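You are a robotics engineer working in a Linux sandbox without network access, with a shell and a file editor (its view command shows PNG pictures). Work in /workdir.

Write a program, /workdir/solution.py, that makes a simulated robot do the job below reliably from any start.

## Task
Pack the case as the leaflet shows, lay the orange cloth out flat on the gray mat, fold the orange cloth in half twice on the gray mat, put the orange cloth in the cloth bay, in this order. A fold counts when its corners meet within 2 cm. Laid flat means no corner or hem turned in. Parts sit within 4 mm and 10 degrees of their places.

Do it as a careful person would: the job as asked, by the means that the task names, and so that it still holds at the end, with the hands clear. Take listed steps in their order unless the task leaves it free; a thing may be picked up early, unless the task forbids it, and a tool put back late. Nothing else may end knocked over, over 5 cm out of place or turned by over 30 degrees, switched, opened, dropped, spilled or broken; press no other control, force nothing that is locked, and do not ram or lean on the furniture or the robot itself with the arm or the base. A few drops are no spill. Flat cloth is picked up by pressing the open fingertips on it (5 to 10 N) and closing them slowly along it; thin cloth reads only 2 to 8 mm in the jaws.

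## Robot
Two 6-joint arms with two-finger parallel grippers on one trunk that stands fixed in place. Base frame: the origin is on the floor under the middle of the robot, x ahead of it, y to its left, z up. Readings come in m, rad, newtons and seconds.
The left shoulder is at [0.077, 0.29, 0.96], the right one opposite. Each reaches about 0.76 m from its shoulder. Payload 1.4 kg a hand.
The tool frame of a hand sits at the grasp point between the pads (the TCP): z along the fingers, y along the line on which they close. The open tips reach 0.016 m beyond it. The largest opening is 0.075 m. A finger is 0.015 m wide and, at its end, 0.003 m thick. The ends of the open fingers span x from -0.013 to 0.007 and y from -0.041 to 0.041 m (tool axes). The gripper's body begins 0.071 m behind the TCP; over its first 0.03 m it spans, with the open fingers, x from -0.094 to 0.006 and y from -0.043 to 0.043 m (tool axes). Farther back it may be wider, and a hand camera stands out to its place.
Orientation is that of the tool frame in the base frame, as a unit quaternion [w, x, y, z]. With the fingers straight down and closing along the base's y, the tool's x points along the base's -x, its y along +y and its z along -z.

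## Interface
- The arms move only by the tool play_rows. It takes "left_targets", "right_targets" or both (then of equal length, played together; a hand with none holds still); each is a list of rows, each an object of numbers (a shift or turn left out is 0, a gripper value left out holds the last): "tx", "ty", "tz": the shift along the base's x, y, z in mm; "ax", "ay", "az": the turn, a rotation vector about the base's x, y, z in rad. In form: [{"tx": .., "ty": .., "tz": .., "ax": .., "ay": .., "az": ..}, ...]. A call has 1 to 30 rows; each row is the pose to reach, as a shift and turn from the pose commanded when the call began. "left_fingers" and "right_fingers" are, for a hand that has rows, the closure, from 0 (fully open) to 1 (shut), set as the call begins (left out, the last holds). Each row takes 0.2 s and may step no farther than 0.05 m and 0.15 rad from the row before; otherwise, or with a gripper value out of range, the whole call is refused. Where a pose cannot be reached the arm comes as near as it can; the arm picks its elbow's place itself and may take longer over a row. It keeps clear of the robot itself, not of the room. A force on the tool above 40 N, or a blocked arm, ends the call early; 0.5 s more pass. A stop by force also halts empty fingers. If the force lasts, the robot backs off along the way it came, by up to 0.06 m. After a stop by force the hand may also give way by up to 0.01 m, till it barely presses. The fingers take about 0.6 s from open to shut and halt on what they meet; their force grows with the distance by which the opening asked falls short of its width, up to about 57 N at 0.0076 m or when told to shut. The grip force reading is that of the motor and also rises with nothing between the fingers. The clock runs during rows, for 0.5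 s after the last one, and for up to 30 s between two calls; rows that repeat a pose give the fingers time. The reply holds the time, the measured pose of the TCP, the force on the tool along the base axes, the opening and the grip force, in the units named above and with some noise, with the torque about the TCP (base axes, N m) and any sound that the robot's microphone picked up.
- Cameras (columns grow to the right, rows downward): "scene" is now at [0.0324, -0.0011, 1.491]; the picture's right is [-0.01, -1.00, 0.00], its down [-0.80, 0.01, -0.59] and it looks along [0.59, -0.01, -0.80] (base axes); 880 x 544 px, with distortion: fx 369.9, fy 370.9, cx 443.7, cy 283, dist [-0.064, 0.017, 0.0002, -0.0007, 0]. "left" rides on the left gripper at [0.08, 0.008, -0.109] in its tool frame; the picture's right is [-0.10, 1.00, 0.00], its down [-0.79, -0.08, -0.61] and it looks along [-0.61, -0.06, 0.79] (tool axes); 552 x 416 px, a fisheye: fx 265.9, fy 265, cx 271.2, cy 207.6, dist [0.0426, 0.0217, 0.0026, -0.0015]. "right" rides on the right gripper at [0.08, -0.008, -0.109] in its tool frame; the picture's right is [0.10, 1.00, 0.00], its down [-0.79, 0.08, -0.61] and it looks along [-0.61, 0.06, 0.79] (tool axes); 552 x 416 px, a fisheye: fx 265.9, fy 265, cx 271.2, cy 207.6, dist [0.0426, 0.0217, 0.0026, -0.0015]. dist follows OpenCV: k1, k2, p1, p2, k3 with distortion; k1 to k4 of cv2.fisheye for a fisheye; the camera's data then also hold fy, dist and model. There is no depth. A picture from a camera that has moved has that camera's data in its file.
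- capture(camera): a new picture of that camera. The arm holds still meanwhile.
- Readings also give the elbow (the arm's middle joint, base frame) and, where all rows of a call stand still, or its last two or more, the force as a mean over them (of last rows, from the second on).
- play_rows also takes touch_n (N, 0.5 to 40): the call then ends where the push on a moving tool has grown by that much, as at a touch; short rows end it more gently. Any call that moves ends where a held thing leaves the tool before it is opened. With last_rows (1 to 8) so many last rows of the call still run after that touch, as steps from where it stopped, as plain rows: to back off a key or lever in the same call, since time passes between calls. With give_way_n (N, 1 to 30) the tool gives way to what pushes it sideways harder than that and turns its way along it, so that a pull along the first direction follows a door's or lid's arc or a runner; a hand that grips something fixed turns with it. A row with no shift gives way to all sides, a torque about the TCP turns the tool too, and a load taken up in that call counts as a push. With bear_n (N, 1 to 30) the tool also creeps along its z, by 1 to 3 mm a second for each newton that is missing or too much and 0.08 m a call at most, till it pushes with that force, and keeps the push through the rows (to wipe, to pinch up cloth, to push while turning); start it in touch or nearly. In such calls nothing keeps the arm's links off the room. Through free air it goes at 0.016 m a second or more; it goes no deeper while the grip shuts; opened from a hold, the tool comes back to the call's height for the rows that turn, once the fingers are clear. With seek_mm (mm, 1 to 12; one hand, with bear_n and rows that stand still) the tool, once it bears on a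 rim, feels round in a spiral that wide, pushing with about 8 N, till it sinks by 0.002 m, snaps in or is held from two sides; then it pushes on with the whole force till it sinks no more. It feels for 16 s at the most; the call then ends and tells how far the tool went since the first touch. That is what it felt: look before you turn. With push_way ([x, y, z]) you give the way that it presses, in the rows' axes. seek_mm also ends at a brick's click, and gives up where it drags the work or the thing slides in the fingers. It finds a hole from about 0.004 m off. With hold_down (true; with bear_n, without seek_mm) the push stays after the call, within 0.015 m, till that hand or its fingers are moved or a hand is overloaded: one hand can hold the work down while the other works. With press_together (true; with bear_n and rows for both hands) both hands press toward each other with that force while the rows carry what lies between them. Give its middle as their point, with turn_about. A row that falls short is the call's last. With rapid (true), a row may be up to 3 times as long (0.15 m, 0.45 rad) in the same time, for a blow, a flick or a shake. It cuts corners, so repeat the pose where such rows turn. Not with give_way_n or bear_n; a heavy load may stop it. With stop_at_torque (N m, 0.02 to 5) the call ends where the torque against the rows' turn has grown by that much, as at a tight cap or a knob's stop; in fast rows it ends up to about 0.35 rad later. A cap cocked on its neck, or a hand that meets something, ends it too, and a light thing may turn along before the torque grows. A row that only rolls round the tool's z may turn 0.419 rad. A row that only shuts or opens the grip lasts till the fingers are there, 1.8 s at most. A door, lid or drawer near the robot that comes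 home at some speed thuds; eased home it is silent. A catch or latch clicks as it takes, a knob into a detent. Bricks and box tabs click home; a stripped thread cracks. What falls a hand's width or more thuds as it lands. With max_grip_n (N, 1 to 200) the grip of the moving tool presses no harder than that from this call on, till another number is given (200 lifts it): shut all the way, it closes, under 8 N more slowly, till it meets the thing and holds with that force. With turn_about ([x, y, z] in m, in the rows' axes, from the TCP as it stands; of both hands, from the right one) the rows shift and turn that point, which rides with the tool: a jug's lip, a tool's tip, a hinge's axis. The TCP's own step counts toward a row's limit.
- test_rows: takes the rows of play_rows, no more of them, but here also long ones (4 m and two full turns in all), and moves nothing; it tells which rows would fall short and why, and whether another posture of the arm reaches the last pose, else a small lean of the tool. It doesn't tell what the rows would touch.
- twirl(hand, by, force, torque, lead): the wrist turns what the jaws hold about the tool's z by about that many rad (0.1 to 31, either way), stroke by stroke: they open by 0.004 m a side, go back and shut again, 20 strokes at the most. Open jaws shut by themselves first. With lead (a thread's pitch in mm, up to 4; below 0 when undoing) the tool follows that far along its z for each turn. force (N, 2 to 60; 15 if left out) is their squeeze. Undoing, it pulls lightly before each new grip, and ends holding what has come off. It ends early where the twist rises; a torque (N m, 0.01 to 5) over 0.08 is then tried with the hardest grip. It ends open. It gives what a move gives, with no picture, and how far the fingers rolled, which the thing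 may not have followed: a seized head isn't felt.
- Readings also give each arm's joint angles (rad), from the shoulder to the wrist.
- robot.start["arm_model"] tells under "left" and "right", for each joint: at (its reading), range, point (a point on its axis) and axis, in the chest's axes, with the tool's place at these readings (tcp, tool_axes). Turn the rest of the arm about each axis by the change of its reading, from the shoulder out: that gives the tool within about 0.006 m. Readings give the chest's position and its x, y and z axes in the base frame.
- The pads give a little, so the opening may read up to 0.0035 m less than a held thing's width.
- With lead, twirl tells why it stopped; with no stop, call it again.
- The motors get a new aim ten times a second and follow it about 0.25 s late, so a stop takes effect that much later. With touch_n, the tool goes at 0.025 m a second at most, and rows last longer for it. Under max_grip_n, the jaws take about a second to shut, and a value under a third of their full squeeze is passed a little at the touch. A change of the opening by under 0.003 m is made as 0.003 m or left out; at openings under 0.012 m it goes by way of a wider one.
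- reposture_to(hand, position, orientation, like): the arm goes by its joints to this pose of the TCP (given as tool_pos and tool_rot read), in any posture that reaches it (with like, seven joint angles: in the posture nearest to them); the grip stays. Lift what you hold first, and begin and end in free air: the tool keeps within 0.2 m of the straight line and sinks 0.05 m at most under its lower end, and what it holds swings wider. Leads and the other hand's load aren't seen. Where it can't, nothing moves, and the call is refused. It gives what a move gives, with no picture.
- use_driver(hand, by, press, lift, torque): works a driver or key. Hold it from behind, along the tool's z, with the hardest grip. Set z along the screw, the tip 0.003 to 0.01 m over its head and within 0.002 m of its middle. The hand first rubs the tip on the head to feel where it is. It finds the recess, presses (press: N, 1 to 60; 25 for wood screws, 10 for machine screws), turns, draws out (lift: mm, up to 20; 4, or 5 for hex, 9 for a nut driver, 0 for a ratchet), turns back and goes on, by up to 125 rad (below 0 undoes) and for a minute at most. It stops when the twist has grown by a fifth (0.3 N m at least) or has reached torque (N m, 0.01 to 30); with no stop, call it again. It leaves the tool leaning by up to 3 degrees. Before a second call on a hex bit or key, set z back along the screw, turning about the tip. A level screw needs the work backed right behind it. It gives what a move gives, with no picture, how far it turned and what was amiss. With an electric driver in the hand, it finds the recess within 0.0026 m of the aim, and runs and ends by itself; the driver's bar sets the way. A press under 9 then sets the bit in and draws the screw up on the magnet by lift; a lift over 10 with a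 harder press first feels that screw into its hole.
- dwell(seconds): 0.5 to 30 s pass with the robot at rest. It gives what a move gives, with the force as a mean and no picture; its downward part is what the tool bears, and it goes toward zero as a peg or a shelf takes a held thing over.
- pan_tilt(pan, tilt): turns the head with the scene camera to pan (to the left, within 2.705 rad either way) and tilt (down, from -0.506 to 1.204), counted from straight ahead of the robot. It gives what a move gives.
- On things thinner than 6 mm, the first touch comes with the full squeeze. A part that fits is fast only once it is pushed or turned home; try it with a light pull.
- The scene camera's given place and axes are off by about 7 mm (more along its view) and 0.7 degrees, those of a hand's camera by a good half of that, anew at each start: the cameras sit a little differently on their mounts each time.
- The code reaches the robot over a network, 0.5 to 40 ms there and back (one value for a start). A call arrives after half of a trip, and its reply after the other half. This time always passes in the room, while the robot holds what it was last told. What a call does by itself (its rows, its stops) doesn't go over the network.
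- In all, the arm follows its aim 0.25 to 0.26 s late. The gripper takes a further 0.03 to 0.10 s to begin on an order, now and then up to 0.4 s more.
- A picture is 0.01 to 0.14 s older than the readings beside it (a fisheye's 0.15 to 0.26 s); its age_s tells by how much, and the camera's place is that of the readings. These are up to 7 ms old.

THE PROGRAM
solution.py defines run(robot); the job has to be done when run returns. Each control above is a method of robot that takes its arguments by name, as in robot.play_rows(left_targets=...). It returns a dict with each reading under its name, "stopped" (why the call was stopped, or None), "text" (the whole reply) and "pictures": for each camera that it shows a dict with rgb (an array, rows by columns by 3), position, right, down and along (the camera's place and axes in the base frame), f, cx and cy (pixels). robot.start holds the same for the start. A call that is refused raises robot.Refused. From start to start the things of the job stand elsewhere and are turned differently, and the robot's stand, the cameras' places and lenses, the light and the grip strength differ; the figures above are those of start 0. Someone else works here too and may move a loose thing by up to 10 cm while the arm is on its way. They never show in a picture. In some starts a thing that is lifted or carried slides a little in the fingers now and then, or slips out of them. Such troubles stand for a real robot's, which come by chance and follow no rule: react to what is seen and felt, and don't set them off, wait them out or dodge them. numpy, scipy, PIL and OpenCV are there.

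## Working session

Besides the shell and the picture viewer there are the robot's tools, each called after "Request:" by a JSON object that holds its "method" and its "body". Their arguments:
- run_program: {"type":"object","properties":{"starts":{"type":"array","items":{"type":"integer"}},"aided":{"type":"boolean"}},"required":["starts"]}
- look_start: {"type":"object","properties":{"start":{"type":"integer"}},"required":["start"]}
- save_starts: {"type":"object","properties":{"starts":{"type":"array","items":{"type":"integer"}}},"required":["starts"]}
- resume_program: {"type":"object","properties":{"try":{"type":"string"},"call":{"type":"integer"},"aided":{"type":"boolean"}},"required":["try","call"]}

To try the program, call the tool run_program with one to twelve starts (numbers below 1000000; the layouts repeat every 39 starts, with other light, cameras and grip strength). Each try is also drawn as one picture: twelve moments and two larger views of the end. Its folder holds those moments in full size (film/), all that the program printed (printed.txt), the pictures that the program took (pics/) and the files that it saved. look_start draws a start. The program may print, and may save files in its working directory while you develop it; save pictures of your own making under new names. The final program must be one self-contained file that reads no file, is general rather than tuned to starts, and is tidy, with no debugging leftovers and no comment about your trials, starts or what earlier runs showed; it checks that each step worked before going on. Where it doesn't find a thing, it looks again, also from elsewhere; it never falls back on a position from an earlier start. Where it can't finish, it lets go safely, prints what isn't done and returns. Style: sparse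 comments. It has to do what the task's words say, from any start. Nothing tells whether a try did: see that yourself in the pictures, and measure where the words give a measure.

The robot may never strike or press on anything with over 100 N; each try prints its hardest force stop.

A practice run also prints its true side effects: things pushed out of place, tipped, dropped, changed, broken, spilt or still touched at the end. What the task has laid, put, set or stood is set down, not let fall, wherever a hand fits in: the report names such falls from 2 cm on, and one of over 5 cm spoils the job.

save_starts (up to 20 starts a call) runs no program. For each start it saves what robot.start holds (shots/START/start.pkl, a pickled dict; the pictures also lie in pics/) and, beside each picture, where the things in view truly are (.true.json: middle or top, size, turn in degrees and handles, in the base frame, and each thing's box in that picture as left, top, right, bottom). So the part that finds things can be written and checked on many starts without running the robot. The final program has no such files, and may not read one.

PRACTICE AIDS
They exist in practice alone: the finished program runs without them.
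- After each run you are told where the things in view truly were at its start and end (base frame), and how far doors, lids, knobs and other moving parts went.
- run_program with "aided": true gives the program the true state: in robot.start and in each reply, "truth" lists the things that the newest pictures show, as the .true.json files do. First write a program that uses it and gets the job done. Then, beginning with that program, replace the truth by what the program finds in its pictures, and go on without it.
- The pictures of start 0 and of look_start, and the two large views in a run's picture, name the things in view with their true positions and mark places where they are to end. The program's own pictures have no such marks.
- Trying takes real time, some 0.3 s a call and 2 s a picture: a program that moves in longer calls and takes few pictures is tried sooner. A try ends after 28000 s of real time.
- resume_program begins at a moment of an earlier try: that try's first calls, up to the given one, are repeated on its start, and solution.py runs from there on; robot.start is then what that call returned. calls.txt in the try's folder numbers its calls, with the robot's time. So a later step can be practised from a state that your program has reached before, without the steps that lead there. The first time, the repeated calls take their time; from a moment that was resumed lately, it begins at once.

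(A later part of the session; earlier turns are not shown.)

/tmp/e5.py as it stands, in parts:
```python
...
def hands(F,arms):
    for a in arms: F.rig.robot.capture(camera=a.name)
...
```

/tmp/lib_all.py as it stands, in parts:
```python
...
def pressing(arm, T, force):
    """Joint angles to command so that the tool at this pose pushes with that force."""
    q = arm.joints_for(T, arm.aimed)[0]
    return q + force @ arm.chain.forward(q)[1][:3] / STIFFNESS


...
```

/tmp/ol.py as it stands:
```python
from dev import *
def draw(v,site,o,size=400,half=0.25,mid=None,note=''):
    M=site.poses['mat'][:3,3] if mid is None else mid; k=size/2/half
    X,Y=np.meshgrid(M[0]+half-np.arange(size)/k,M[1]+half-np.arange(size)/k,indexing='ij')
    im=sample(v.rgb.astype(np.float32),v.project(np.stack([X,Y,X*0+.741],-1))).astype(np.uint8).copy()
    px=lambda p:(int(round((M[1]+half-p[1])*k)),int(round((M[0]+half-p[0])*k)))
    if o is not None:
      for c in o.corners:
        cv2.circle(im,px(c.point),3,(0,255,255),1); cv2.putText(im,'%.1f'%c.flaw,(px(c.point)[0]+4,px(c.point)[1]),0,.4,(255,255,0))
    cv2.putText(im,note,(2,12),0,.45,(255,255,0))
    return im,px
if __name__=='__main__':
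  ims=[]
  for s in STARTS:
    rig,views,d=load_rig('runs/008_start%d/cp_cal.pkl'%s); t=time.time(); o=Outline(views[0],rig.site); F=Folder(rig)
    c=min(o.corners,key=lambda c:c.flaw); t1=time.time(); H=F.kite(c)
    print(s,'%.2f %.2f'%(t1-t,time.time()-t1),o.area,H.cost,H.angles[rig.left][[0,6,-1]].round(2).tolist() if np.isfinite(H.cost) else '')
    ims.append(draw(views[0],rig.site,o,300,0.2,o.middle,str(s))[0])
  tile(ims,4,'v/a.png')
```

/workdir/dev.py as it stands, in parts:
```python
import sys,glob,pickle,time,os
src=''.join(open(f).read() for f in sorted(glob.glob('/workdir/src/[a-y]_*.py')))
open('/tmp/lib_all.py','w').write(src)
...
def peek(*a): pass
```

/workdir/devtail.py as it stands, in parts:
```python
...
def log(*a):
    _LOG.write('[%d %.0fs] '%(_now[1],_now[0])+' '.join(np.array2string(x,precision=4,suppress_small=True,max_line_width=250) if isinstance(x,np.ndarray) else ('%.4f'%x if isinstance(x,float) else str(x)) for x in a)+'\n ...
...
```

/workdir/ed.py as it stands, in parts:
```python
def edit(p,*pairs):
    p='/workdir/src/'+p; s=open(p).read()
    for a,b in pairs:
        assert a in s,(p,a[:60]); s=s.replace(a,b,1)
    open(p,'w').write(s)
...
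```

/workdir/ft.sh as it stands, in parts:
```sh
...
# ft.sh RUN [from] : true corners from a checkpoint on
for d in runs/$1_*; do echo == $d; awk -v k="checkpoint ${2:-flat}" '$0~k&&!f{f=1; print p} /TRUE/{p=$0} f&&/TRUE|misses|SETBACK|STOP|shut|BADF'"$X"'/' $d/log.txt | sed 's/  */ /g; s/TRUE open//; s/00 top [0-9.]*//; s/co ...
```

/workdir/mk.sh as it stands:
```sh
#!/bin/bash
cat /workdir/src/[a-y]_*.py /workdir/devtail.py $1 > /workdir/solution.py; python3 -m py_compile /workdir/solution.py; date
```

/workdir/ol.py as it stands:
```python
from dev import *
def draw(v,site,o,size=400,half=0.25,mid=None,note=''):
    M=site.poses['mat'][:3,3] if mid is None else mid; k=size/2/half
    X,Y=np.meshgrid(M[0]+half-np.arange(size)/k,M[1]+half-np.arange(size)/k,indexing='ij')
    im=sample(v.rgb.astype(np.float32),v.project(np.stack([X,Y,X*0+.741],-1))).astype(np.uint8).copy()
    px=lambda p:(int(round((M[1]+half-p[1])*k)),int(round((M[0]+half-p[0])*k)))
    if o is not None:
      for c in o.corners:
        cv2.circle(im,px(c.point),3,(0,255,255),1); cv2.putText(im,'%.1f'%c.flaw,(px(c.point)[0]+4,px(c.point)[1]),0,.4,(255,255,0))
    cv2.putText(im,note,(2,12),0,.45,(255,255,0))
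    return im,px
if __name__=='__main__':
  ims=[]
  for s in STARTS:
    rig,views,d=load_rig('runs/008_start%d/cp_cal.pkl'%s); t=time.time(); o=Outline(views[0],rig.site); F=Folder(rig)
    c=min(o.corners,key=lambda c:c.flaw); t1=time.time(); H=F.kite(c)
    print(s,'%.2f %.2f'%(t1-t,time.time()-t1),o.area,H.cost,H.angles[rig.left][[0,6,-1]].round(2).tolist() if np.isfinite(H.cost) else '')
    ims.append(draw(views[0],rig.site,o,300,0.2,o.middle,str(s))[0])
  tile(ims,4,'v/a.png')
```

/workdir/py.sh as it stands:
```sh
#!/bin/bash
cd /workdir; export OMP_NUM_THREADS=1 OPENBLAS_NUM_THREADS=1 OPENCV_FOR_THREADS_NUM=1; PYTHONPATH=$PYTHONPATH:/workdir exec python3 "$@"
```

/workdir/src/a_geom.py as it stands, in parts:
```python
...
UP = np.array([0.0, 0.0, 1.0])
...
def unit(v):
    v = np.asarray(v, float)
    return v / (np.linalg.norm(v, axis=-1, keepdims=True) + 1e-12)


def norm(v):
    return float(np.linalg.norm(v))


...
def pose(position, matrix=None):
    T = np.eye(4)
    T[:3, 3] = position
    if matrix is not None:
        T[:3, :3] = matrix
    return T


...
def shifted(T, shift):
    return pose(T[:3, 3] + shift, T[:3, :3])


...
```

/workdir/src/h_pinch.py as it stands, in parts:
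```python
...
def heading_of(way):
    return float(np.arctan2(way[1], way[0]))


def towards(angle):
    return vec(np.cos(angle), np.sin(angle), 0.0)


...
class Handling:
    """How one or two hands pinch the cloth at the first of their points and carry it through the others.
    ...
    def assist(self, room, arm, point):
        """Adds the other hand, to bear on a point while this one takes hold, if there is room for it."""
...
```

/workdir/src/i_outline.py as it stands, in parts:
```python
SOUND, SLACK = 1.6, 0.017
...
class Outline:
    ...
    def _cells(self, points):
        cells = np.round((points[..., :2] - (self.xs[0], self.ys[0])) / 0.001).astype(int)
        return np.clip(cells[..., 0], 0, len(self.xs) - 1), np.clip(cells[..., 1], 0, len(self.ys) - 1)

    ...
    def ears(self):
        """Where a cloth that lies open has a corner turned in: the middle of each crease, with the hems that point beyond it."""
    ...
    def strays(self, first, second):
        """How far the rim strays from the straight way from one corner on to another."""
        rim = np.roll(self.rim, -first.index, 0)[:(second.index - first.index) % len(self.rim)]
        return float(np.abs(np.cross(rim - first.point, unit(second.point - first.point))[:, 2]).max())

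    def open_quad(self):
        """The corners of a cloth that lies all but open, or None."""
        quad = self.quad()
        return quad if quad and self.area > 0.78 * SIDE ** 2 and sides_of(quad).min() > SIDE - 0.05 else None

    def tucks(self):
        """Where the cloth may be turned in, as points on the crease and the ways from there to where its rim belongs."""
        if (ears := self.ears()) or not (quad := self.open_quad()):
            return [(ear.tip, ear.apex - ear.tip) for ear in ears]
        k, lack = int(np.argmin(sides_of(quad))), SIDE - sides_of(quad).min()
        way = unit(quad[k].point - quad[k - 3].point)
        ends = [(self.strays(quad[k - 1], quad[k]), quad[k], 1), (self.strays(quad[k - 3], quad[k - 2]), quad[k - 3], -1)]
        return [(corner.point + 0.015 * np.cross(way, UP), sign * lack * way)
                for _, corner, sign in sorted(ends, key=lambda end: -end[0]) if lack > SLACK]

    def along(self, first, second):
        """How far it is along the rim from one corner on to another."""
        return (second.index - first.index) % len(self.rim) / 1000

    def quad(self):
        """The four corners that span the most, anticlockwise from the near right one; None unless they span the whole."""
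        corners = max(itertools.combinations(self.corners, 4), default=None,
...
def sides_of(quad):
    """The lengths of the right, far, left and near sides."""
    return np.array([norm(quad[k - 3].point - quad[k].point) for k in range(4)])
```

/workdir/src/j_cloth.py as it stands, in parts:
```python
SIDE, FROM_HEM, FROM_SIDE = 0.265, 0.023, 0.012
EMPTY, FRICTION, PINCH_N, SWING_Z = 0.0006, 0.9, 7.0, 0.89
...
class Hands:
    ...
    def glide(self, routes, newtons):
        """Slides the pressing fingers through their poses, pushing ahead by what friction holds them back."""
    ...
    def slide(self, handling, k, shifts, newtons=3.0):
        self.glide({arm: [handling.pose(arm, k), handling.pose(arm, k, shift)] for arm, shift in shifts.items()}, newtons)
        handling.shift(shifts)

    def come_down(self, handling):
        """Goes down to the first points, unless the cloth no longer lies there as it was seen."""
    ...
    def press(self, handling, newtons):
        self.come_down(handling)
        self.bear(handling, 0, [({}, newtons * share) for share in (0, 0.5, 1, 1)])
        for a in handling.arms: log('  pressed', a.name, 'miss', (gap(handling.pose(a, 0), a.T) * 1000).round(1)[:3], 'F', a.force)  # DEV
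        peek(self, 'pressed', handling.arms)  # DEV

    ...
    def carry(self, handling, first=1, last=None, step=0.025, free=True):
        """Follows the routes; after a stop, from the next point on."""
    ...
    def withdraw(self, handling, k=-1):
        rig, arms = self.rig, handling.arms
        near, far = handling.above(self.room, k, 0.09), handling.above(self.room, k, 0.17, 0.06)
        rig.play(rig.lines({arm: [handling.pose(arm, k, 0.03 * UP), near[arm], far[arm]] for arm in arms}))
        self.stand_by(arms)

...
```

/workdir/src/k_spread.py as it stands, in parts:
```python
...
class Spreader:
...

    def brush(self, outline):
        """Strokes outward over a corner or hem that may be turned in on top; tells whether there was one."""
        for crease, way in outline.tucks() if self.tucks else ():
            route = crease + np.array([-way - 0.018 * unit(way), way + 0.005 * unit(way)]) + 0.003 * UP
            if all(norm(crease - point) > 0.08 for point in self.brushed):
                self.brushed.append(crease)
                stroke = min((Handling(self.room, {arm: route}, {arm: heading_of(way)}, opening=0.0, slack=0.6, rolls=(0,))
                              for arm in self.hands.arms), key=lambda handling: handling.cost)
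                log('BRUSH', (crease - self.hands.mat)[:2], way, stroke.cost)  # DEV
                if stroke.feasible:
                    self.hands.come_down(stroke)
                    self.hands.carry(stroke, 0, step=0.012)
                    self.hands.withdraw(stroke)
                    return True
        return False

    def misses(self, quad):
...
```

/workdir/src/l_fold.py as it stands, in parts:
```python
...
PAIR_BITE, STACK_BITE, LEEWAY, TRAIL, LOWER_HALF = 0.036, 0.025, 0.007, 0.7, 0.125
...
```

```bash
cd /workdir; cat rel.py | head -40; for r in 050 051 052; do python3 rel.py $r | sed 's/| top[^|]*//g; s/| hel[^|]*//g; s/| arr[^|]*//g; s/| lat[^|]*//g; s/| way[^|]*//g' | cut -c1-330; done
```

```text
# corners relative to the bottom one (LB), in stack order LT RT RB, from fold 2 on
import sys,re,glob,ast,numpy as np
for run in sys.argv[1:]:
  for d in sorted(glob.glob('runs/%s*'%run)):
    rows=[];order=None;out=''
    for l in open(d+'/log.txt'):
        m=re.match(r'\[(\d+) \d+s\] (.*?) ?TRUE open (\S+) top \S+ corners (.*)',l)
        if m:
            c=np.array(ast.literal_eval(m[4])); note=m[2].strip(); last=c
            if order is not None and np.linalg.norm(c[:,None]-c,axis=2).max()<200 and note!='trailed':
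                r=c[order]-c[order[0]]; out+=' | %s %s [%d]'%(note[:3] or '-',' '.join('%d,%d,%d'%tuple(p) for p in r[1:]),np.linalg.norm(c[:,None]-c,axis=2).max())
        elif 'checkpoint flat' in l:
            k=np.argsort(last[:,0]); near=k[:2][np.argsort(last[k[:2],1])]; far=k[2:][np.argsort(last[k[2:],1])]; order=[far[1],near[1],near[0],far[0]]
        elif 'BADFOLD' in l: order=None; out+=' BAD'
        elif order is not None and '  shut' in l and 'f1' in seen: w=l.split(); out+=' {%.1f@%d}'%(float(w[-2])*1000,float(w[-1]))
        elif order is not None and ' area' in l and l.strip().endswith(']') and out: out+=' L'+l.strip().split('[')[-1][:-1].replace('  ',' ')
        if 'checkpoint' in l: seen=l.split()[3]
    if out: print(d[5:],out)
050_start28  {3.3@16} | - 10,7,-1 14,0,12 4,2,19 [21] L137 135 131 119 | shu 9,8,0 11,2,7 2,4,13 [15] | - 9,9,-1 11,1,9 3,3,16 [19] L131 135 129 122 | shu 9,9,-1 10,2,3 1,2,12 [16] | bay 5,1,1 6,-3,1 -14,-16,5 [25]
050_start34  {2.9@8} | - 17,0,1 7,3,2 1,-9,2 [18] L138 125 134 132 | shu 16,2,1 5,4,2 0,-10,1 [20] | bay 15,0,2 6,0,3 -2,-15,0 [22]
050_start36  {2.4@51} | - 13,-1,1 8,6,8 5,-2,6 [13] L139 131 136 131 | shu 12,-1,2 8,6,9 5,-7,6 [13] | bay 10,-7,2 7,-5,6 3,-18,4 [18]
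050_start37  {2.8@50} | - 9,1,1 0,-2,11 8,-1,6 [13] L139 134 132 126 | shu 9,1,1 0,-1,10 6,-6,7 [12] | bay 4,4,-4 5,0,7 -8,-52,4 [57] | - 4,4,-4 5,0,7 -8,-52,4 [57] L134 132 117 116 BAD
050_start38  {2.2@55} | - 9,-1,2 1,5,9 -4,-3,6 [13] L138 133 130 131 | shu 9,0,2 1,4,9 -4,-7,6 [15] | bay 9,0,2 2,5,7 -1,-5,6 [11]
050_start41  {2.8@5} | - 16,3,1 2,7,6 -4,-6,1 [21] L139 133 127 138
050_start42  {2.5@12} | - 13,3,2 6,6,8 3,2,10 [13] L143 131 129 128 | shu 13,3,2 5,6,6 2,-2,8 [13] | bay 12,4,2 8,3,6 2,-22,3 [27] | - 12,4,2 8,3,6 2,-22,3 [27] L132 138 133 146 BAD
050_start45  {3.2@7} | - 10,0,3 1,26,0 0,21,0 [27] L142 152 120 141 BAD
050_start48  {2.8@6} | - 5,-4,2 10,14,6 2,-2,2 [19] L139 134 116 142 | shu 6,-4,2 9,11,6 1,-6,2 [19] | bay 5,-4,2 12,3,6 6,-13,2 [17]
050_start49  {2.7@14} | - 14,-1,2 3,10,6 -2,2,2 [16] L139 137 121 136 | shu 13,-1,2 0,6,6 -4,-6,1 [17] | bay 12,1,2 -4,-2,2 -4,-12,-1 [20] | - 12,1,2 -4,-2,2 -4,-12,-1 [20] BAD
050_start51  {2.9@10} | - 13,-2,3 0,6,8 -4,-2,6 [17] L139 141 124 137 | shu 12,-1,3 -1,2,8 -4,-11,5 [18] | bay 12,0,2 -1,-1,5 -5,-15,2 [22]
051_start0  {2.9@11} | - -6,1,1 -21,7,1 -6,3,10 [22] L142 137 122 129 | bef -6,1,1 -21,7,1 -6,3,10 [22] | shu -6,1,1 -22,5,0 -6,2,9 [22] | pul -7,1,1 -23,3,0 -8,-5,9 [23] | - -7,1,1 -22,4,0 -9,-4,10 [22] L137 116 148 131 | aft -7,1,1 -22,4,0 -9,-4,10 [22] | - -7,1,1 -23,4,0 -10,-4,10 [23] L133 114 150 129 | bef -7,1,1 -23,4,0 -1
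051_start1  {2.9@8} | - 3,-1,1 -3,9,5 -1,-3,4 [12] L136 135 129 137 | bef 3,-1,1 -3,9,5 -1,-3,4 [12] | shu 4,-1,1 -4,8,3 -2,-5,2 [13] | pul 3,-1,0 -4,2,4 -2,-11,2 [13] | - 3,-1,0 -4,1,4 -4,-14,2 [15] L133 130 133 138 | aft 3,-1,0 -4,1,4 -4,-14,2 [15] | - 3,-1,0 -4,1,4 -4,-14,3 [15] L134 132 135 137 | bef 3,-1,0 -4,1,4 -4,-14,3 [
051_start14  {3.5@16} | - 6,0,0 -5,7,0 4,4,4 [13] L132 136 130 128 | bef 6,0,0 -5,7,0 4,4,4 [13] | shu 6,0,1 -6,4,1 5,-1,5 [12] | pul 6,0,1 -4,3,0 8,-2,4 [13] | - 6,1,1 -3,3,1 9,-2,4 [13] L129 126 137 125 | aft 6,1,1 -3,3,1 9,-2,4 [13] | - 6,1,1 -3,3,1 9,-2,4 [13] L129 126 137 125 | bef 6,1,1 -3,3,1 9,-2,4 [13] | shu 4,0,1 -5,3,
051_start32  {2.7@26} | - -1,5,1 8,8,2 -1,0,23 [24] L139 138 120 131 | bef -1,5,1 8,8,2 -1,0,23 [24] | shu -2,5,1 2,10,2 -2,3,19 [19] | pul -1,5,2 1,5,4 -2,0,17 [17] | - -1,4,2 1,5,4 -2,-1,17 [17] L137 137 125 133 | aft -1,4,2 1,5,4 -2,-1,17 [17] | - -2,5,1 0,6,4 -2,0,19 [19] L138 137 126 133 | bef -2,5,1 0,6,4 -2,0,19 [19] | sh
051_start33  {2.7@10} | - 11,4,1 6,11,5 9,-7,28 [30] L135 136 122 137 | bef 11,4,1 6,11,5 9,-7,28 [30] | shu 10,5,1 3,11,3 8,3,18 [19] | pul 9,4,1 3,7,3 8,-1,18 [19] | - 10,3,1 4,7,3 8,-1,17 [18] L135 134 131 133 | aft 10,3,1 4,7,3 8,-1,17 [18] | - 10,3,1 4,6,3 9,1,15 [17] L136 135 129 132 | bef 10,3,1 4,6,3 9,1,15 [17] | shu 10
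051_start35  {3.2@11} | - 6,0,4 9,1,18 3,-4,21 [21] L137 134 133 131 | bef 6,0,4 9,1,18 3,-4,21 [21] | shu 5,0,4 9,1,18 1,-4,19 [20] | pul 5,0,5 11,0,19 1,-13,15 [21] | - 5,0,5 11,-1,19 -4,-19,12 [24] L127 132 130 138 | aft 5,0,5 11,-1,19 -4,-19,12 [24] | - 5,0,5 11,-1,19 -5,-18,12 [24] L128 135 133 136 | bef 5,0,5 11,-1,19 -5,-
051_start4  {4.7@15} | - -6,4,4 -3,17,7 7,17,11 [21] L142 130 132 136 | bef -6,4,4 -3,17,7 7,17,11 [21] | shu -7,4,1 -4,15,4 4,10,9 [16] | pul -6,4,2 -3,10,7 -1,-4,7 [14] | - -7,5,2 -3,10,8 -3,-5,7 [15] L135 125 129 132 | aft -7,5,2 -3,10,8 -3,-5,7 [15] | - -7,5,2 -3,10,8 -3,-5,7 [15] L135 125 129 132 | bef -7,5,2 -3,10,8 -3,-5,
051_start7  {2.7@12} | - 6,-2,2 0,9,7 -3,-4,5 [13] L135 135 129 136 | bef 6,-2,2 0,9,7 -3,-4,5 [13] | shu 5,-1,2 -1,10,3 1,-2,3 [12] | pul 5,-1,2 -1,3,3 1,-10,3 [13] | - 5,-2,2 0,2,3 -2,-12,2 [14] L134 129 133 132 | aft 5,-2,2 0,2,3 -2,-12,2 [14] | - 5,-2,2 0,2,3 -2,-12,2 [14] L134 129 133 132 | bef 5,-2,2 0,2,3 -2,-12,2 [14] | 
052_start10  {3.7@16} | - 4,0,2 -1,18,4 -5,4,3 [18] L136 135 112 139 BAD
052_start11  {2.7@12} | - -6,-1,0 -4,0,3 9,-2,21 [25] L128 131 128 127 | shu -10,-1,0 -6,3,2 4,1,12 [18] | bay -11,-3,2 -6,-3,5 -2,-10,11 [15]
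052_start12  {2.7@13} | - 3,-5,2 -8,8,3 -6,-3,3 [17] L131 139 117 133 | shu 2,-4,2 -8,5,5 -6,-10,4 [15] | bay 2,-11,1 -6,-9,3 -8,-26,3 [27]
052_start13  {3.0@7} | - 3,-2,2 6,12,7 1,6,8 [15] L134 138 120 138 | shu 2,-1,2 3,13,4 0,4,6 [14] | bay 2,-1,1 8,10,6 5,-3,6 [14]
052_start15  {2.2@51} | - 6,-4,2 -8,4,5 -2,-5,8 [16] L135 138 121 135 | shu 5,-3,3 -8,1,4 -3,-11,6 [13] | bay 5,-1,3 -4,1,4 -3,-13,5 [14]
052_start2  {7.5@33} L129 200 131 201 BAD
052_start25  {7.0@17} L 94 259 132 264 BAD L128 272 134 266 {3.1@12} | - 5,-1,2 -5,5,2 1,-1,4 [11] L136 138 121 133 | shu 3,-2,3 -6,3,3 -1,-9,3 [13] | bay 2,0,2 -5,1,2 -3,-13,1 [14]
052_start3  {2.1@54} | - 3,-3,2 1,7,8 10,-5,16 [19] L136 138 124 140 | shu 3,-3,1 1,7,5 8,-3,8 [12] | bay 2,-2,2 10,3,8 15,-8,11 [20]
052_start6  {2.7@9} | - -1,-2,2 5,21,2 4,16,2 [23] L133 144 115 138 | shu -1,-2,1 6,18,1 5,13,2 [21] | bay 1,-1,2 12,12,5 11,7,5 [17]
052_start8  {7.4@22} BAD
052_start9  {2.7@7} | - 7,0,3 -4,4,2 -3,-3,3 [11] L137 136 131 132 | shu 7,0,3 -4,4,1 -3,-4,4 [11] | bay 6,0,3 -2,0,5 -2,-11,5 [13]
```

```bash
cd /workdir; cat > mkfinal.py <<'E'
import glob,re,subprocess,sys
out=sys.argv[1] if len(sys.argv)>1 else '/workdir/solution.py'
text=''.join(open(f).read() for f in sorted(glob.glob('/workdir/src/[a-y]_*.py')))
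text='\n'.join(l for l in text.split('\n') if not l.rstrip().endswith('# DEV'))
text=re.sub(r'\n{4,}','\n\n\n',text)
open(out,'w').write(text)
compile(text,out,'exec')
print(len(text.split('\n')),'lines; longest',max(map(len,text.split('\n'))))
E
python3 mkfinal.py /tmp/final.py; python3 -m pyflakes /tmp/final.py 2>&1 | head; python3 - <<'E'
import ast,re,collections
src=open('/tmp/final.py').read(); t=ast.parse(src)
words=collections.Counter(re.findall(r'[A-Za-z_]\w*',src))
names=set()
for n in ast.walk(t):
    if isinstance(n,(ast.FunctionDef,ast.ClassDef)): names.add(n.name)
    elif isinstance(n,ast.Name) and isinstance(n.ctx,ast.Store): names.add(n.id)
    elif isinstance(n,ast.Attribute) and isinstance(n.ctx,ast.Store): names.add(n.attr)
    elif isinstance(n,ast.alias): names.add(n.asname or n.name)
    elif isinstance(n,ast.arg): names.add(n.arg)
print('once:',[n for n in names if words[n]<2])
import builtins
used={n.id for n in ast.walk(t) if isinstance(n,ast.Name) and isinstance(n.ctx,ast.Load)}
print('undefined:',[u for u in used if u not in names and not hasattr(builtins,u)])
print([ (i+1,len(l)) for i,l in enumerate(src.split('\n')) if len(l)>125])
E
for s in 052_start11 052_start3 051_start33 051_start32 052_start6; do echo == $s; awk '/checkpoint flat/{p=1; print prev2} /checkpoint f2/{exit} p&&/TRUE|extent/{print} {prev2=prev; prev=$0}' runs/$s/log.txt | sed 's/open [0-9.]* top [0-9.]* corners//' | cut -c1-120; done
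```

```text
2790 lines; longest 141
python3.13: No module named pyflakes
once: ['stats', 'optimize', 'squeeze']
undefined: ['setback', 'reason']
[(1493, 126), (1795, 126), (1939, 130), (1942, 127), (2095, 129), (2246, 141), (2318, 128), (2390, 128), (2400, 132), (2441, 132), (2507, 127), (2524, 128), (2532, 130), (2548, 129), (2604, 126), (2614, 128), (2694, 127)]
== 052_start11
[104 192s] area 0.959 1(-109,-74 a97 f0.5) 0(155,-94 a82 f0.7) 3(161,170 a87 f0.8) 2(-95,186 a79 f1.1) [265 264 256 261]
[113 206s] shut TRUE  [[128, -108, 2], [-97, -78, 1], [-83, 185, 0], [154, 156, 1]]
[118 213s] trailed TRUE  [[-46, -101, 1], [82, -78, 98], [91, 171, 97], [-54, 161, 13]]
[120 216s] late TRUE  [[-58, -103, 1], [3, -101, 32], [8, 160, 43], [-46, 160, 12]]
[128 228s]  TRUE  [[-68, -106, 1], [-75, -92, 1], [-60, 158, 1], [-59, 158, 1]]
[140 250s] shut TRUE  [[-58, -104, 1], [-72, -86, 22], [-61, 156, 1], [-58, 157, 1]]
[143 253s]    extent [-135.     7.6]
[143 253s] top TRUE  [[-54, 23, 107], [-54, 82, 100], [-60, 165, 1], [-57, 165, 1]]
[145 255s]    extent [-122.7    7.2]
[145 255s] arrived TRUE  [[-47, 107, 39], [-46, 156, 8], [-60, 166, 1], [-56, 166, 1]]
[147 257s]    extent [-118.2    9.1]
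[147 257s] arrived TRUE  [[-46, 117, 39], [-46, 166, 7], [-60, 167, 1], [-57, 166, 1]]
[156 271s]  TRUE  [[-51, 163, 23], [-64, 165, 5], [-66, 164, 2], [-60, 165, 2]]
== 052_start3
[106 218s] area 0.981 2(-138,-162 a86 f0.6) 1(119,-136 a91 f0.7) 0(110,122 a88 f0.3) 3(-153,105 a91 f0.4) [258 259 264 2
[115 232s] shut TRUE  [[100, 124, 1], [109, -139, 1], [-126, -162, 0], [-143, 105, 1]]
[120 239s] trailed TRUE  [[-112, 117, 2], [-101, -142, 1], [35, -146, 93], [34, 111, 98]]
[122 242s] late TRUE  [[-115, 118, 2], [-100, -142, 1], [-42, -144, 41], [-53, 118, 43]]
[130 254s]  TRUE  [[-138, 118, 1], [-119, -141, 1], [-115, -142, 3], [-130, 114, 2]]
[142 275s] shut TRUE  [[-137, 118, 1], [-98, -139, 1], [-99, -143, 5], [-129, 114, 2]]
[145 278s]    extent [-136.7    3.6]
[145 278s] top TRUE  [[-137, 121, 1], [-109, -12, 109], [-119, -6, 114], [-129, 116, 2]]
[147 281s]    extent [-123.5    3.5]
[147 281s] arrived TRUE  [[-137, 121, 1], [-109, 75, 45], [-128, 85, 43], [-131, 118, 3]]
[149 282s]    extent [-122.3    3.7]
[149 282s] arrived TRUE  [[-137, 121, 1], [-110, 79, 46], [-128, 88, 45], [-131, 118, 3]]
[158 296s]  TRUE  [[-137, 121, 1], [-127, 116, 17], [-136, 128, 9], [-134, 118, 3]]
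== 051_start33
[85 168s] area 0.959 2(-112,-175 a89 f0.3) 1(141,-162 a98 f0.7) 0(145,96 a81 f0.7) 3(-117,85 a95 f0.4) [254 258 263 261]
[94 183s] shut TRUE  [[136, 99, 3], [134, -163, 1], [-101, -177, 0], [-105, 88, 1]]
[99 190s] trailed TRUE  [[-46, 98, 1], [-53, -162, 1], [85, -179, 95], [85, 81, 93]]
[101 193s] late TRUE  [[-51, 100, 1], [-44, -162, 1], [7, -163, 40], [20, 102, 43]]
[109 204s]  TRUE  [[-77, 99, 1], [-62, -161, 1], [-60, -163, 1], [-62, 100, 2]]
[121 225s] shut TRUE  [[-77, 99, 1], [-42, -160, 1], [-44, -162, 1], [-62, 99, 2]]
[124 228s]    extent [-135.     1.6]
[124 228s] top TRUE  [[-76, 100, 1], [-50, -35, 83], [-68, -12, 110], [-62, 101, 2]]
[126 231s]    extent [-120.6    3.4]
[126 231s] arrived TRUE  [[-76, 100, 1], [-50, 42, 24], [-66, 82, 39], [-62, 104, 2]]
[135 245s]  TRUE  [[-77, 100, 1], [-68, 93, 29], [-71, 111, 6], [-66, 104, 2]]
== 051_start32
[92 167s] area 0.982 1(-104,-112 a88 f0.5) 2(160,-112 a91 f0.3) 3(154,148 a94 f0.5) 0(-107,153 a91 f0.4) [264 261 262 26
[101 185s] shut TRUE  [[-92, 151, 0], [-94, -114, 1], [150, -120, 1], [149, 146, 1]]
[106 192s] trailed TRUE  [[89, 148, 94], [94, -110, 98], [-55, -121, 3], [-51, 142, 3]]
[108 195s] late TRUE  [[8, 144, 42], [7, -122, 34], [-57, -121, 3], [-50, 142, 3]]
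[116 211s]  TRUE  [[-64, 140, 3], [-70, -117, 4], [-78, -119, 2], [-66, 138, 1]]
[128 232s] shut TRUE  [[-63, 143, 2], [-59, -112, 8], [-60, -113, 1], [-65, 140, 1]]
[131 235s]    extent [-131.2    6.9]
[131 235s] top TRUE  [[-60, 147, 3], [-56, 59, 110], [-59, 7, 103], [-64, 144, 1]]
[133 237s]    extent [-119.     8.3]
[133 237s] arrived TRUE  [[-61, 149, 3], [-48, 148, 18], [-59, 95, 32], [-65, 144, 1]]
[142 252s]  TRUE  [[-66, 149, 2], [-57, 152, 3], [-66, 144, 24], [-65, 144, 1]]
== 052_start6
[179 342s] area 0.981 2(-132,-165 a88 f0.3) 1(125,-148 a89 f0.3) 0(116,114 a88 f0.3) 3(-146,100 a90 f0.2) [258 263 262 2
[188 356s] shut TRUE  [[106, 117, 2], [119, -146, 1], [-112, -168, 1], [-134, 99, 1]]
[193 363s] trailed TRUE  [[-98, 111, 1], [-97, -151, 3], [51, -154, 106], [45, 104, 94]]
[195 366s] late TRUE  [[-98, 112, 1], [-96, -151, 3], [-31, -155, 52], [-37, 112, 44]]
[203 377s]  TRUE  [[-118, 113, 1], [-112, -151, 1], [-109, -155, 1], [-114, 109, 2]]
[215 398s] shut TRUE  [[-117, 110, 1], [-96, -151, 1], [-92, -156, 1], [-114, 106, 2]]
[218 401s]    extent [-143.5   -2.3]
[218 401s] top TRUE  [[-117, 111, 1], [-106, -12, 104], [-113, -2, 103], [-114, 106, 2]]
[220 403s]    extent [-129.2    2.5]
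[220 403s] arrived TRUE  [[-117, 111, 1], [-102, 85, 42], [-108, 111, 26], [-116, 109, 6]]
[222 405s]    extent [-128.5    1.9]
[222 405s] arrived TRUE  [[-117, 111, 1], [-100, 88, 43], [-110, 110, 28], [-116, 109, 6]]
[224 406s]    extent [-127.5    1.6]
[224 406s] arrived TRUE  [[-117, 111, 1], [-100, 90, 44], [-111, 109, 32], [-116, 109, 7]]
[233 420s]  TRUE  [[-117, 112, 1], [-113, 128, 3], [-112, 133, 3], [-118, 110, 3]]
```

```bash
cd /workdir; for f in runs/049_start*/log.txt runs/05[012]_start*/log.txt; do t0=$(grep -m1 "\] area" $f | sed 's/\[[0-9]* \([0-9]*\)s\].*/\1/'); t1=$(grep -m1 "checkpoint flat" $f | sed 's/\[[0-9]* \([0-9]*\)s\].*/\1/'); te=$(tail -1 $f | sed 's/\[[0-9]* \([0-9]*\)s\].*/\1/'); echo -n "${f:5:-8}:$([ -n "$t1" ] && echo $((t1-t0)) || echo NO$((te-t0))) "; done; echo; grep -E "\] area" runs/052_start5/log.txt | sed 's/\[\([0-9]*\) .*/\1/' | tr '\n' ' '; NOC=1 ./py.sh osheet.py v/a.png 4 300 052_start5:111,136,161,186,211,236,257,310
```

```text
049_start0:141 049_start1:353 049_start11:296 049_start14:124 049_start19:187 049_start25:140 049_start32:121 049_start33:147 049_start35:373 049_start4:175 049_start7:121 049_start8:NO549 050_start28:249 050_start31:NO44 050_start34:129 050_start36:133 050_start37:200 050_start38:125 050_start41:101 050_start42:142 050_start45:162 050_start48:164 050_start49:160 050_start51:140 051_start0:128 051_start1:152 051_start11:NO397 051_start14:131 051_start19:NO387 051_start25:NO400 051_start32:153 051_start33:154 051_start35:247 051_start4:266 051_start7:148 051_start8:NO397 052_start10:154 052_start11:177 052_start12:131 052_start13:123 052_start15:153 052_start2:117 052_start25:153 052_start3:155 052_start5:NO547 052_start6:278 052_start8:369 052_start9:184 
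27 41 62 83 111 136 161 186 211 236 257 283 310 
```

View /workdir/v/a.png

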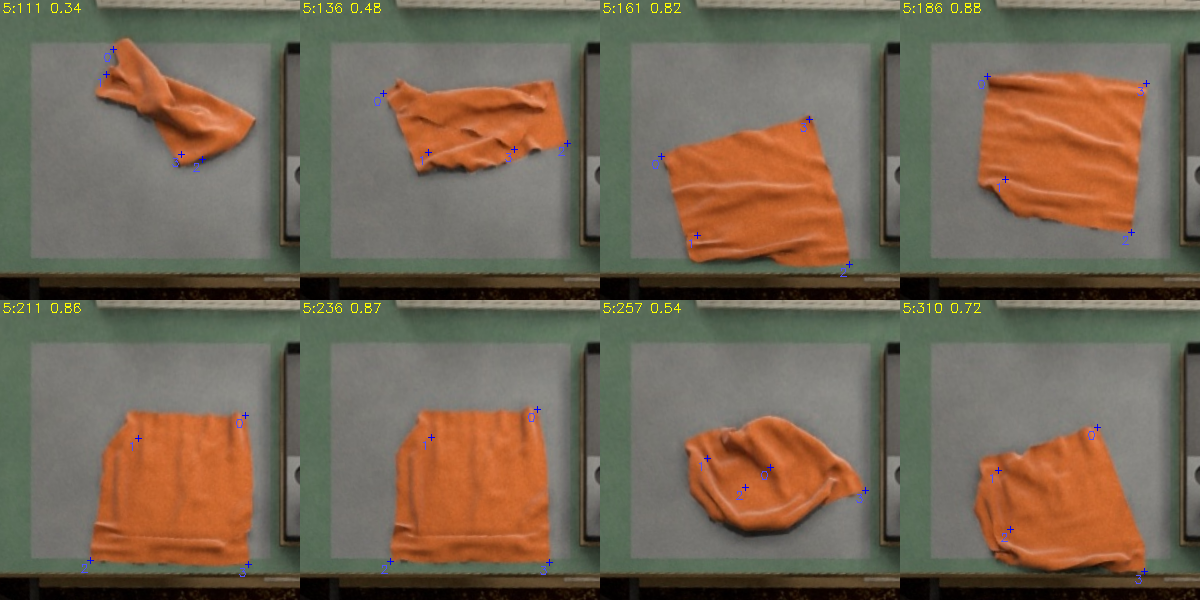

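```bash
cd /workdir; cat > seq.py <<'E'
import glob,re,sys
for run in sys.argv[1:]:
  for f in sorted(glob.glob('runs/%s*/log.txt'%run)):
    out=[];n=0
    for l in open(f):
        if '] area' in l:
            true=len(re.findall(r' [0-3]\(',l)); out.append('%d/%d'%(round(float(l.split()[3])*100),true))
        elif ' DO ' in l: out.append(l.split()[3][0].upper()+('over' if 'OVER' in l else '')); n+=1
        elif 'BRUSH' in l: out.append('b' if 'inf' not in l else '')
        elif 'SETBACK' in l and out: out.append('!')
        elif 'checkpoint flat' in l: out.append('FLAT')
        elif 'checkpoint f1' in l: out.append('f1')
        elif 'checkpoint f2' in l: out.append('f2')
        elif 'DONE' in l or 'END' in l: out.append('DONE')
    print(f[5:-8].replace('_start',':'),' '.join(out))
E
python3 seq.py 049 050 051 052 | sed 's/FLAT.*/FLAT/' | cut -c1-200
```

```text
049:0 28/2 D 32/2 L 89/4 95/4 97/4 97/4 FLAT
049:1 27/3 D 33/3 L 85/4 L 82/4 b 82/4 L 81/4 F 49/2 L 89/3 L 87/3 95/4 96/4 FLAT
049:11 31/3 L 61/2 L 67/2 L 62/3 F 48/2 L 62/3 L 86/4 96/4 95/4 96/4 FLAT
049:14 28/3 D 30/2 L 90/4 96/4 97/4 FLAT
049:19 29/2 D 32/3 L 45/2 L 67/4 L 90/4 94/4 97/4 FLAT
049:25 28/3 D 31/3 L 92/4 96/4 97/4 98/4 FLAT
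049:32 29/1 L 80/3 L 92/4 95/4 97/4 FLAT
049:33 29/2 D 33/3 L 89/4 94/4 95/4 96/4 FLAT
049:35 27/2 L 59/3 L 73/3 L 78/3 L 75/3 F 42/1 L 48/3 L 84/4 L 86/4 94/4 95/4 FLAT
049:4 24/2 L 46/3 L 86/4 L 89/4 95/4 96/4 96/4 FLAT
049:7 28/3 D 33/2 L 93/4 96/4 96/4 FLAT
049:8 23/3 D 27/3 L 35/1 L ! 35/1 L 48/3 L 48/3 L 38/2 D 37/2 L 33/2 F 26/2 L 75/3 L 90/3 93/3 94/4 95/4 95/4
050:28 27/3 D 30/2 L 74/3 L 73/2 L 86/4 95/4 97/4 FLAT
050:31 27/2 L 44/3
050:34 25/3 D 29/2 L 90/4 96/4 97/4 FLAT
050:36 27/2 D 32/3 L 89/4 95/4 97/4 FLAT
050:37 26/2 D 28/3 L 93/3 L 90/4 96/4 97/4 97/4 FLAT
050:38 28/3 L 91/4 96/4 97/4 96/4 FLAT
050:41 30/2 L 94/4 97/4 97/4 FLAT
050:42 26/3 D 27/3 L 86/4 94/4 96/4 FLAT
050:45 25/3 D 27/2 L 91/4 95/4 96/4 97/4 FLAT
050:48 26/3 D 30/2 L 88/4 96/4 97/4 98/4 FLAT
050:49 26/3 D 30/3 L 89/4 95/4 96/4 97/4 FLAT
050:51 29/3 D 32/3 L 91/4 96/4 98/4 FLAT
051:0 28/2 D 33/2 L 92/4 96/4 98/4 FLAT
051:1 27/3 D 33/3 L 88/4 95/4 96/4 97/4 FLAT
051:11 31/3 L 66/3 L 84/3 90/3 89/3 90/3 90/3 90/3 92/3 L 90/3 92/3 91/3 92/3 91/3 91/3 91/3 L
051:14 28/3 D 30/2 L 92/4 97/4 97/4 FLAT
051:19 28/2 D 31/3 L 44/4 L 42/4 L 43/1 F 40/0 L 41/3 L 62/3 L 90/4 93/4 95/4
051:25 28/3 D 31/3 L 84/4 L 81/4 81/4 83/4 83/4 83/4 82/4 83/4 L 81/3 F ! 82/4 b 86/3 86/2
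051:32 29/1 L 79/3 L 92/4 96/4 97/4 98/4 FLAT
051:33 29/2 D 33/3 L 86/4 94/4 95/4 96/4 FLAT
051:35 27/3 L 53/3 L 81/4 L 85/4 L 84/4 92/4 94/4 95/4 FLAT
051:4 24/2 L 55/3 L ! 57/3 L 81/3 91/3 L 79/3 b 87/3 91/4 92/4 94/4 FLAT
051:7 28/3 D 34/2 L 93/4 96/4 97/4 98/4 FLAT
051:8 23/3 D 27/3 L ! 28/3 F 44/1 L 55/2 L 87/3 L 87/3 b 88/3 Lover 62/1 b 64/2 L 87/4
052:10 26/3 D 30/3 L 91/4 95/4 96/4 97/4 FLAT
052:11 31/3 L 52/3 D 45/3 L 91/3 95/4 96/4 FLAT
052:12 29/3 D 33/3 L 91/4 96/4 97/4 FLAT
052:13 25/2 D 29/3 L 86/4 95/4 96/4 FLAT
052:15 29/2 D 33/3 L 91/4 96/4 97/4 98/4 FLAT
052:2 30/2 L 93/4 96/4 96/4 97/4 FLAT
052:25 28/3 D 31/3 L 89/4 95/4 97/4 97/4 FLAT
052:3 27/3 D 28/3 L 92/4 96/4 97/4 98/4 FLAT
052:5 28/3 D 28/2 L ! 29/2 F 23/2 L 33/2 L 48/2 L 81/3 L 88/3 L 87/3 L 87/3 F 55/1 L 44/2 L 72/2 L
052:6 26/3 D 27/3 L ! 28/3 F 34/3 L 86/4 L 87/4 b 87/4  96/4 97/4 98/4 FLAT
052:8 23/3 D 28/3 L 47/1 D 53/2 L 80/4 L 86/4 b 92/4  b 93/4 94/4 b 94/4 96/4 96/4 96/4 FLAT
052:9 26/3 D 29/4 L 89/4 L 87/4 b 88/4  96/4 FLAT
```

```bash
cd /workdir; cat > e_tmp.py <<'E'
from ed import *
edit('i_outline.py',
('''        """Where the cloth may be turned in, as points on the crease and the ways from there to where its rim belongs."""
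        if (ears := self.ears()) or not (quad := self.open_quad()):
            return [(ear.tip, ear.apex - ear.tip) for ear in ears]
        k, lack = int(np.argmin(sides_of(quad))), SIDE - sides_of(quad).min()
        way = unit(quad[k].point - quad[k - 3].point)
        ends = [(self.strays(quad[k - 1], quad[k]), quad[k], 1), (self.strays(quad[k - 3], quad[k - 2]), quad[k - 3], -1)]
        return [(corner.point + 0.015 * np.cross(way, UP), sign * lack * way)
                for _, corner, sign in sorted(ends, key=lambda end: -end[0]) if lack > SLACK]
''','''        """Where the cloth may be turned in, as points on the crease and the ways from there to where its rim belongs.

        Each side of full length, the straightest first, tells where the hem opposite to it should lie."""
        tucks, quad = [(ear.tip, ear.apex - ear.tip) for ear in self.ears()], self.area > 0.7 * SIDE ** 2 and self.quad()
        hems = [k for k in range(4) if quad and abs(sides_of(quad)[k] - SIDE) < SLACK]
        for k in sorted(hems, key=lambda k: self.strays(quad[k], quad[k - 3])):
            first, second, third, fourth = (corner.point for corner in quad[k:] + quad[:k])
            along = unit(second - first)
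            across = SIDE * min(unit(fourth - first), unit(third - second), key=lambda way: abs(way @ along))
            for end in (first + across + 0.015 * along, second + across - 0.015 * along, (first + second) / 2 + across):
                crease = self.rim[np.argmin(np.linalg.norm(self.rim - end, axis=1))]
                if SLACK < norm(end - crease) < 0.07 and (end - crease) @ across > 0:
                    tucks.append((crease, end - crease))
        return tucks
'''),
)
edit('k_spread.py',
('''    def brush(self, outline):
        """Strokes outward over a corner or hem that may be turned in on top; tells whether there was one."""
        for crease, way in outline.tucks() if self.tucks else ():
            route = crease + np.array([-way - 0.018 * unit(way), way + 0.005 * unit(way)]) + 0.003 * UP
            if all(norm(crease - point) > 0.08 for point in self.brushed):
                self.brushed.append(crease)
                stroke = min((Handling(self.room, {arm: route}, {arm: heading_of(way)}, opening=0.0, slack=0.6, rolls=(0,))
                              for arm in self.hands.arms), key=lambda handling: handling.cost)
                log('BRUSH', (crease - self.hands.mat)[:2], way, stroke.cost)  # DEV
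                if stroke.feasible:
                    self.hands.come_down(stroke)
                    self.hands.carry(stroke, 0, step=0.012)
                    self.hands.withdraw(stroke)
                    return True
        return False
''','''    def stroking(self, outline, crease, way):
        """One hand strokes outward over a crease while the other, if there is room for it, pins the cloth behind."""
        start, end = crease - way - 0.014 * unit(way), crease + way
        pins = [start + 0.12 * towards(heading_of(-way) + turn) for turn in (0, -0.45, 0.45, -0.8, 0.8)]
        alone = []
        for pin in filter(outline.covers, pins):
            for arm, helper in itertools.permutations(self.hands.arms):
                stroke = Handling(self.room, {arm: [start]}, {arm: heading_of(way)}, slides={arm: end - start},
                                  opening=0.0, slack=0.9)
                alone += [stroke] * stroke.feasible
                if stroke.feasible and (pin - start)[1] * arm.side < 0.02 and stroke.assist(self.room, helper, pin):
                    return stroke
        return min(alone, key=lambda stroke: stroke.cost, default=None)

    def brush(self, outline):
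        """Turns out a corner or hem that may be turned in on top; tells whether there was one."""
        for crease, way in outline.tucks() if self.tucks else ():
            if all(norm(crease - point) > 0.08 for point in self.brushed):
                self.brushed.append(crease)
                stroke = self.stroking(outline, crease, way)
                log('BRUSH', (crease - self.hands.mat)[:2], way, stroke.cost if stroke else 'inf', stroke and len(stroke.helpers))  # DEV
                if stroke:
                    newtons = {arm: 2.5 if arm in stroke.slides else 8.0 for arm in stroke.arms}
                    self.hands.press(stroke, newtons)
                    self.hands.slide(stroke, 0, {arm: stroke.slides.get(arm, 0.0) for arm in stroke.arms}, newtons)
                    peek(self.hands, 'stroked', stroke.arms)  # DEV
                    self.hands.withdraw(stroke)
                    return True
        return False
'''),
)
E
grep -n "def unit" -A4 src/a_geom.py; sed -n '/def assist/,/def only/p' src/h_pinch.py
```

```text
21:def unit(v):
22-    v = np.asarray(v, float)
23-    return v / (np.linalg.norm(v, axis=-1, keepdims=True) + 1e-12)
24-
25-
    def assist(self, room, arm, point):
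        """Adds the other hand, to bear on a point while this one takes hold, if there is room for it."""
        grid = np.array(list(itertools.product(np.linspace(-0.9, 0.9, 7), LEANS, arm.side * vec(0.45, 0.6))))
        cost = np.sum((grid - arm.side * vec(0.6, 0, 0.6)) ** 2, 1)
        choices = [Stances(own, self.routes[own][0], self.angles[own][:1], np.zeros(1)) for own in self.arms]
        picks = best_stances([*choices, Stances(arm, point, grid, cost)], room, self.opening, 0.03)[0]
        if picks:
            self.arms, self.helpers = [*self.arms, arm], [arm]
            self.routes[arm], self.angles[arm] = point[None], picks[-1][None]

    def only(self, arm):
```

```bash
cd /workdir; python3 - <<'E'
s=open('e_tmp.py').read()
a=s.index("'''    def stroking"); b=s.index("    def brush(self, outline):\n        \"\"\"Turns out")
s=s[:a]+"""'''    def stroking(self, outline, crease, way):
        \"\"\"One hand strokes outward over a crease while the other, if there is room for it, pins the cloth behind.\"\"\"
        start, end = crease - way - 0.014 * unit(way), crease + way
        pins = [start + reach * towards(heading_of(-way) + turn) for reach in (0.15, 0.11) for turn in (0, -0.45, 0.45, -0.8, 0.8)]
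        for pin in [*filter(outline.covers, pins), None]:
            options = []
            for arm, helper in itertools.permutations(self.hands.arms):
                routes = {arm: [start]} if pin is None else {arm: [start], helper: [pin]}
                if pin is None or (pin - start)[1] * arm.side < 0.02:
                    closings = {arm: heading_of(way), helper: heading_of(start - helper.base) + np.pi / 2}
                    options.append(Handling(self.room, routes, closings, slides={arm: end - start}, opening=0.0, slack=1.2))
                    options[-1].helpers = list(routes)[1:]
            if (stroke := min(options, key=lambda handling: handling.cost)).cost < 6:
                return stroke
        return None

"""+s[b:]
s=s.replace("""                    newtons = {arm: 2.5 if arm in stroke.slides else 8.0 for arm in stroke.arms}
                    self.hands.press(stroke, newtons)
                    self.hands.slide(stroke, 0, {arm: stroke.slides.get(arm, 0.0) for arm in stroke.arms}, newtons)
""","""                    self.hands.press(stroke, 2.5)
                    self.hands.slide(stroke, 0, {arm: stroke.slides.get(arm, 0.0) for arm in stroke.arms}, 2.5)
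""")
s+='''
edit('i_outline.py',
("""    def on_mat(self, margin):""","""    def covers(self, point, margin=0.012):
        return bool(self.orange[self._cells(point)] and np.linalg.norm(self.rim - point, axis=1).min() > margin)

    def on_mat(self, margin):"""))
edit('j_cloth.py',
("    def glide(self, routes, newtons):\\n        \\"\\"\\"Slides the pressing fingers through their poses, pushing ahead by what friction holds them back.\\"\\"\\"",
 "    def glide(self, routes, newtons, pinning=()):\\n        \\"\\"\\"Slides the pressing fingers through their poses, pushing ahead by what friction holds them back.\\"\\"\\""),
("            paths[arm] = [pressing(arm, shifted(T, -0.002 * UP), newtons * (FRICTION * way - UP))",
 "            force = PINCH_N + 1 if arm in pinning else newtons\\n            paths[arm] = [pressing(arm, shifted(T, -0.002 * UP), force * (FRICTION * way - UP))"),
("        self.glide({arm: [handling.pose(arm, k), handling.pose(arm, k, shift)] for arm, shift in shifts.items()}, newtons)",
 "        routes = {arm: [handling.pose(arm, k), handling.pose(arm, k, shift)] for arm, shift in shifts.items()}\\n        self.glide(routes, newtons, handling.helpers)"))
edit('k_spread.py',
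("        stalled = len(self.areas) == 3 and np.ptp(self.areas) < 0.07 and not over","        stalled = len(self.areas) == 3 and np.ptp(self.areas) < 0.07 and (not self.tucks or self.tucks > 6)"),
("""[(ear.tip, 3.0) for ear in outline.ears()]
""","""[(ear.tip, 3.0) for ear in outline.ears()]
        if (quad := outline.quad()) and outline.area > 0.7 * SIDE ** 2:
            short = sides_of(quad) < SIDE - SLACK
            shunned += [(quad[k].point, 3.0) for k in range(4) if short[k] and short[k - 1] and short.sum() == 2]
"""))
edit('l_fold.py',('PAIR_BITE, STACK_BITE, LEEWAY, TRAIL, LOWER_HALF = 0.036,','PAIR_BITE, STACK_BITE, LEEWAY, TRAIL, LOWER_HALF = 0.026,'))
'''
open('e_tmp.py','w').write(s)
E
python3 e_tmp.py; cat dev.py; cat osheet.py | head -30
```

```text
import sys,glob,pickle,time,os
src=''.join(open(f).read() for f in sorted(glob.glob('/workdir/src/[a-y]_*.py')))
open('/tmp/lib_all.py','w').write(src)
exec(compile(src,'/tmp/lib_all.py','exec'))
np.set_printoptions(precision=4,suppress=True,linewidth=200)
from truth import truth
def unpack_views(ds):
    out=[]
    for d in ds:
        v=View.__new__(View); v.__dict__.update(d); v._tones={}; v.shades=None; out.append(v)
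        if isinstance(v.rgb,bytes): v.rgb=cv2.imdecode(np.frombuffer(v.rgb,np.uint8),1); v.blind=np.unpackbits(v.blind)[:v.height*v.width].reshape(v.height,v.width)>0
    return out
def load_cp(path):
    n,d=pickle.load(open(path,'rb'))
    site=Site.__new__(Site); site.__dict__.update(d['site'])
    return site,unpack_views(d['extra'].get('views',[])),d
def tile(ims,cols,out):
    h=max(i.shape[0] for i in ims); w=max(i.shape[1] for i in ims)
    ims=[cv2.copyMakeBorder(i,0,h-i.shape[0],0,w-i.shape[1],0) for i in ims]
    while len(ims)%cols: ims.append(ims[0]*0)
    cv2.imwrite(out,np.vstack([np.hstack(ims[i:i+cols]) for i in range(0,len(ims),cols)])[...,::-1])
TRUE_NAMES={'head cleaner bottle':'cleaner bottle'}
def true_parts(s,site,T=None):
    T=T or truth(s%39); C=site.poses['case']; off=-vec(*[t for t in truth(s%39) if t['name']=='tape care case'][0]['centre'][:2],0)
    out={}
    for t in T:
        n=TRUE_NAMES.get(t['name'],t['name'])
        if n=='leader roll': n='red leader roll' if 'red leader roll' not in out else 'green leader roll'
        if n in SHAPES and n not in out: out[n]=(apply(C,t['centre']+off),np.radians(t['yaw'])+rotvec(C[:3,:3])[2],t['tilt'])
    return out
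STARTS=(0,1,4,7,8,11,14,19,25,32,33,35)
def log(*a):
    if os.environ.get('L'): print(*a)
class FakeRobot:
    Refused=RuntimeError
    def __init__(s,start): s.start=start
def load_rig(path):
    site,views,d=load_cp(path); rig=Rig(FakeRobot(d['start'])); rig.site=site; rig.scene_fix=d['fix']
    for k,a in rig.arms.items(): a.__dict__.update(d['arms'][k])
    return rig,views,d
PICS=0
def true_cloth(*a): pass
HOOK=None
def peek(*a): pass
# osheet.py out cols size run[:calls] ...  top-down scene views with outline corners and true corners
from ol import *
import re,ast
out,cols,size=sys.argv[1],int(sys.argv[2]),int(sys.argv[3]); ims=[]
for a in sys.argv[4:]:
    run,_,calls=a.partition(':'); run='runs/'+run; V=pickle.load(open(run+'/views.pkl','rb')); site=Site.__new__(Site); site.__dict__.update(V.pop('site')); txt=open(run+'/log.txt').read()
    for n in ([int(c) for c in calls.split(',')] if calls else [n for n in V if not V[n]['fisheye']]):
        v=unpack_views([V[n]])[0]; o=Outline(v,site); m=re.search(r'\[%d \d+s\].*TRUE open (\S+) top \S+ corners (.*)'%n,txt)
        half=float(os.environ.get('HALF',0.25)); mid=o.middle if 'HALF' in os.environ and o.area>0.001 else None
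        im,px=draw(v,site,None if 'NOC' in os.environ else o,size,half,mid,note='%s:%d %s'%(run.split('start')[-1],n,m[1][:4] if m else ''))
        if m:
            for k,c in enumerate(ast.literal_eval(m[2])): p=px(apply(site.poses['mat'],vec(*c)/1000)); cv2.drawMarker(im,p,(0,0,255),0,6); cv2.putText(im,str(k),(p[0]-10,p[1]+12),0,.4,(80,80,255))
        ims.append(im)
    while not calls and len(ims)%cols: ims.append(ims[0]*0)
tile(ims,cols,out)
```

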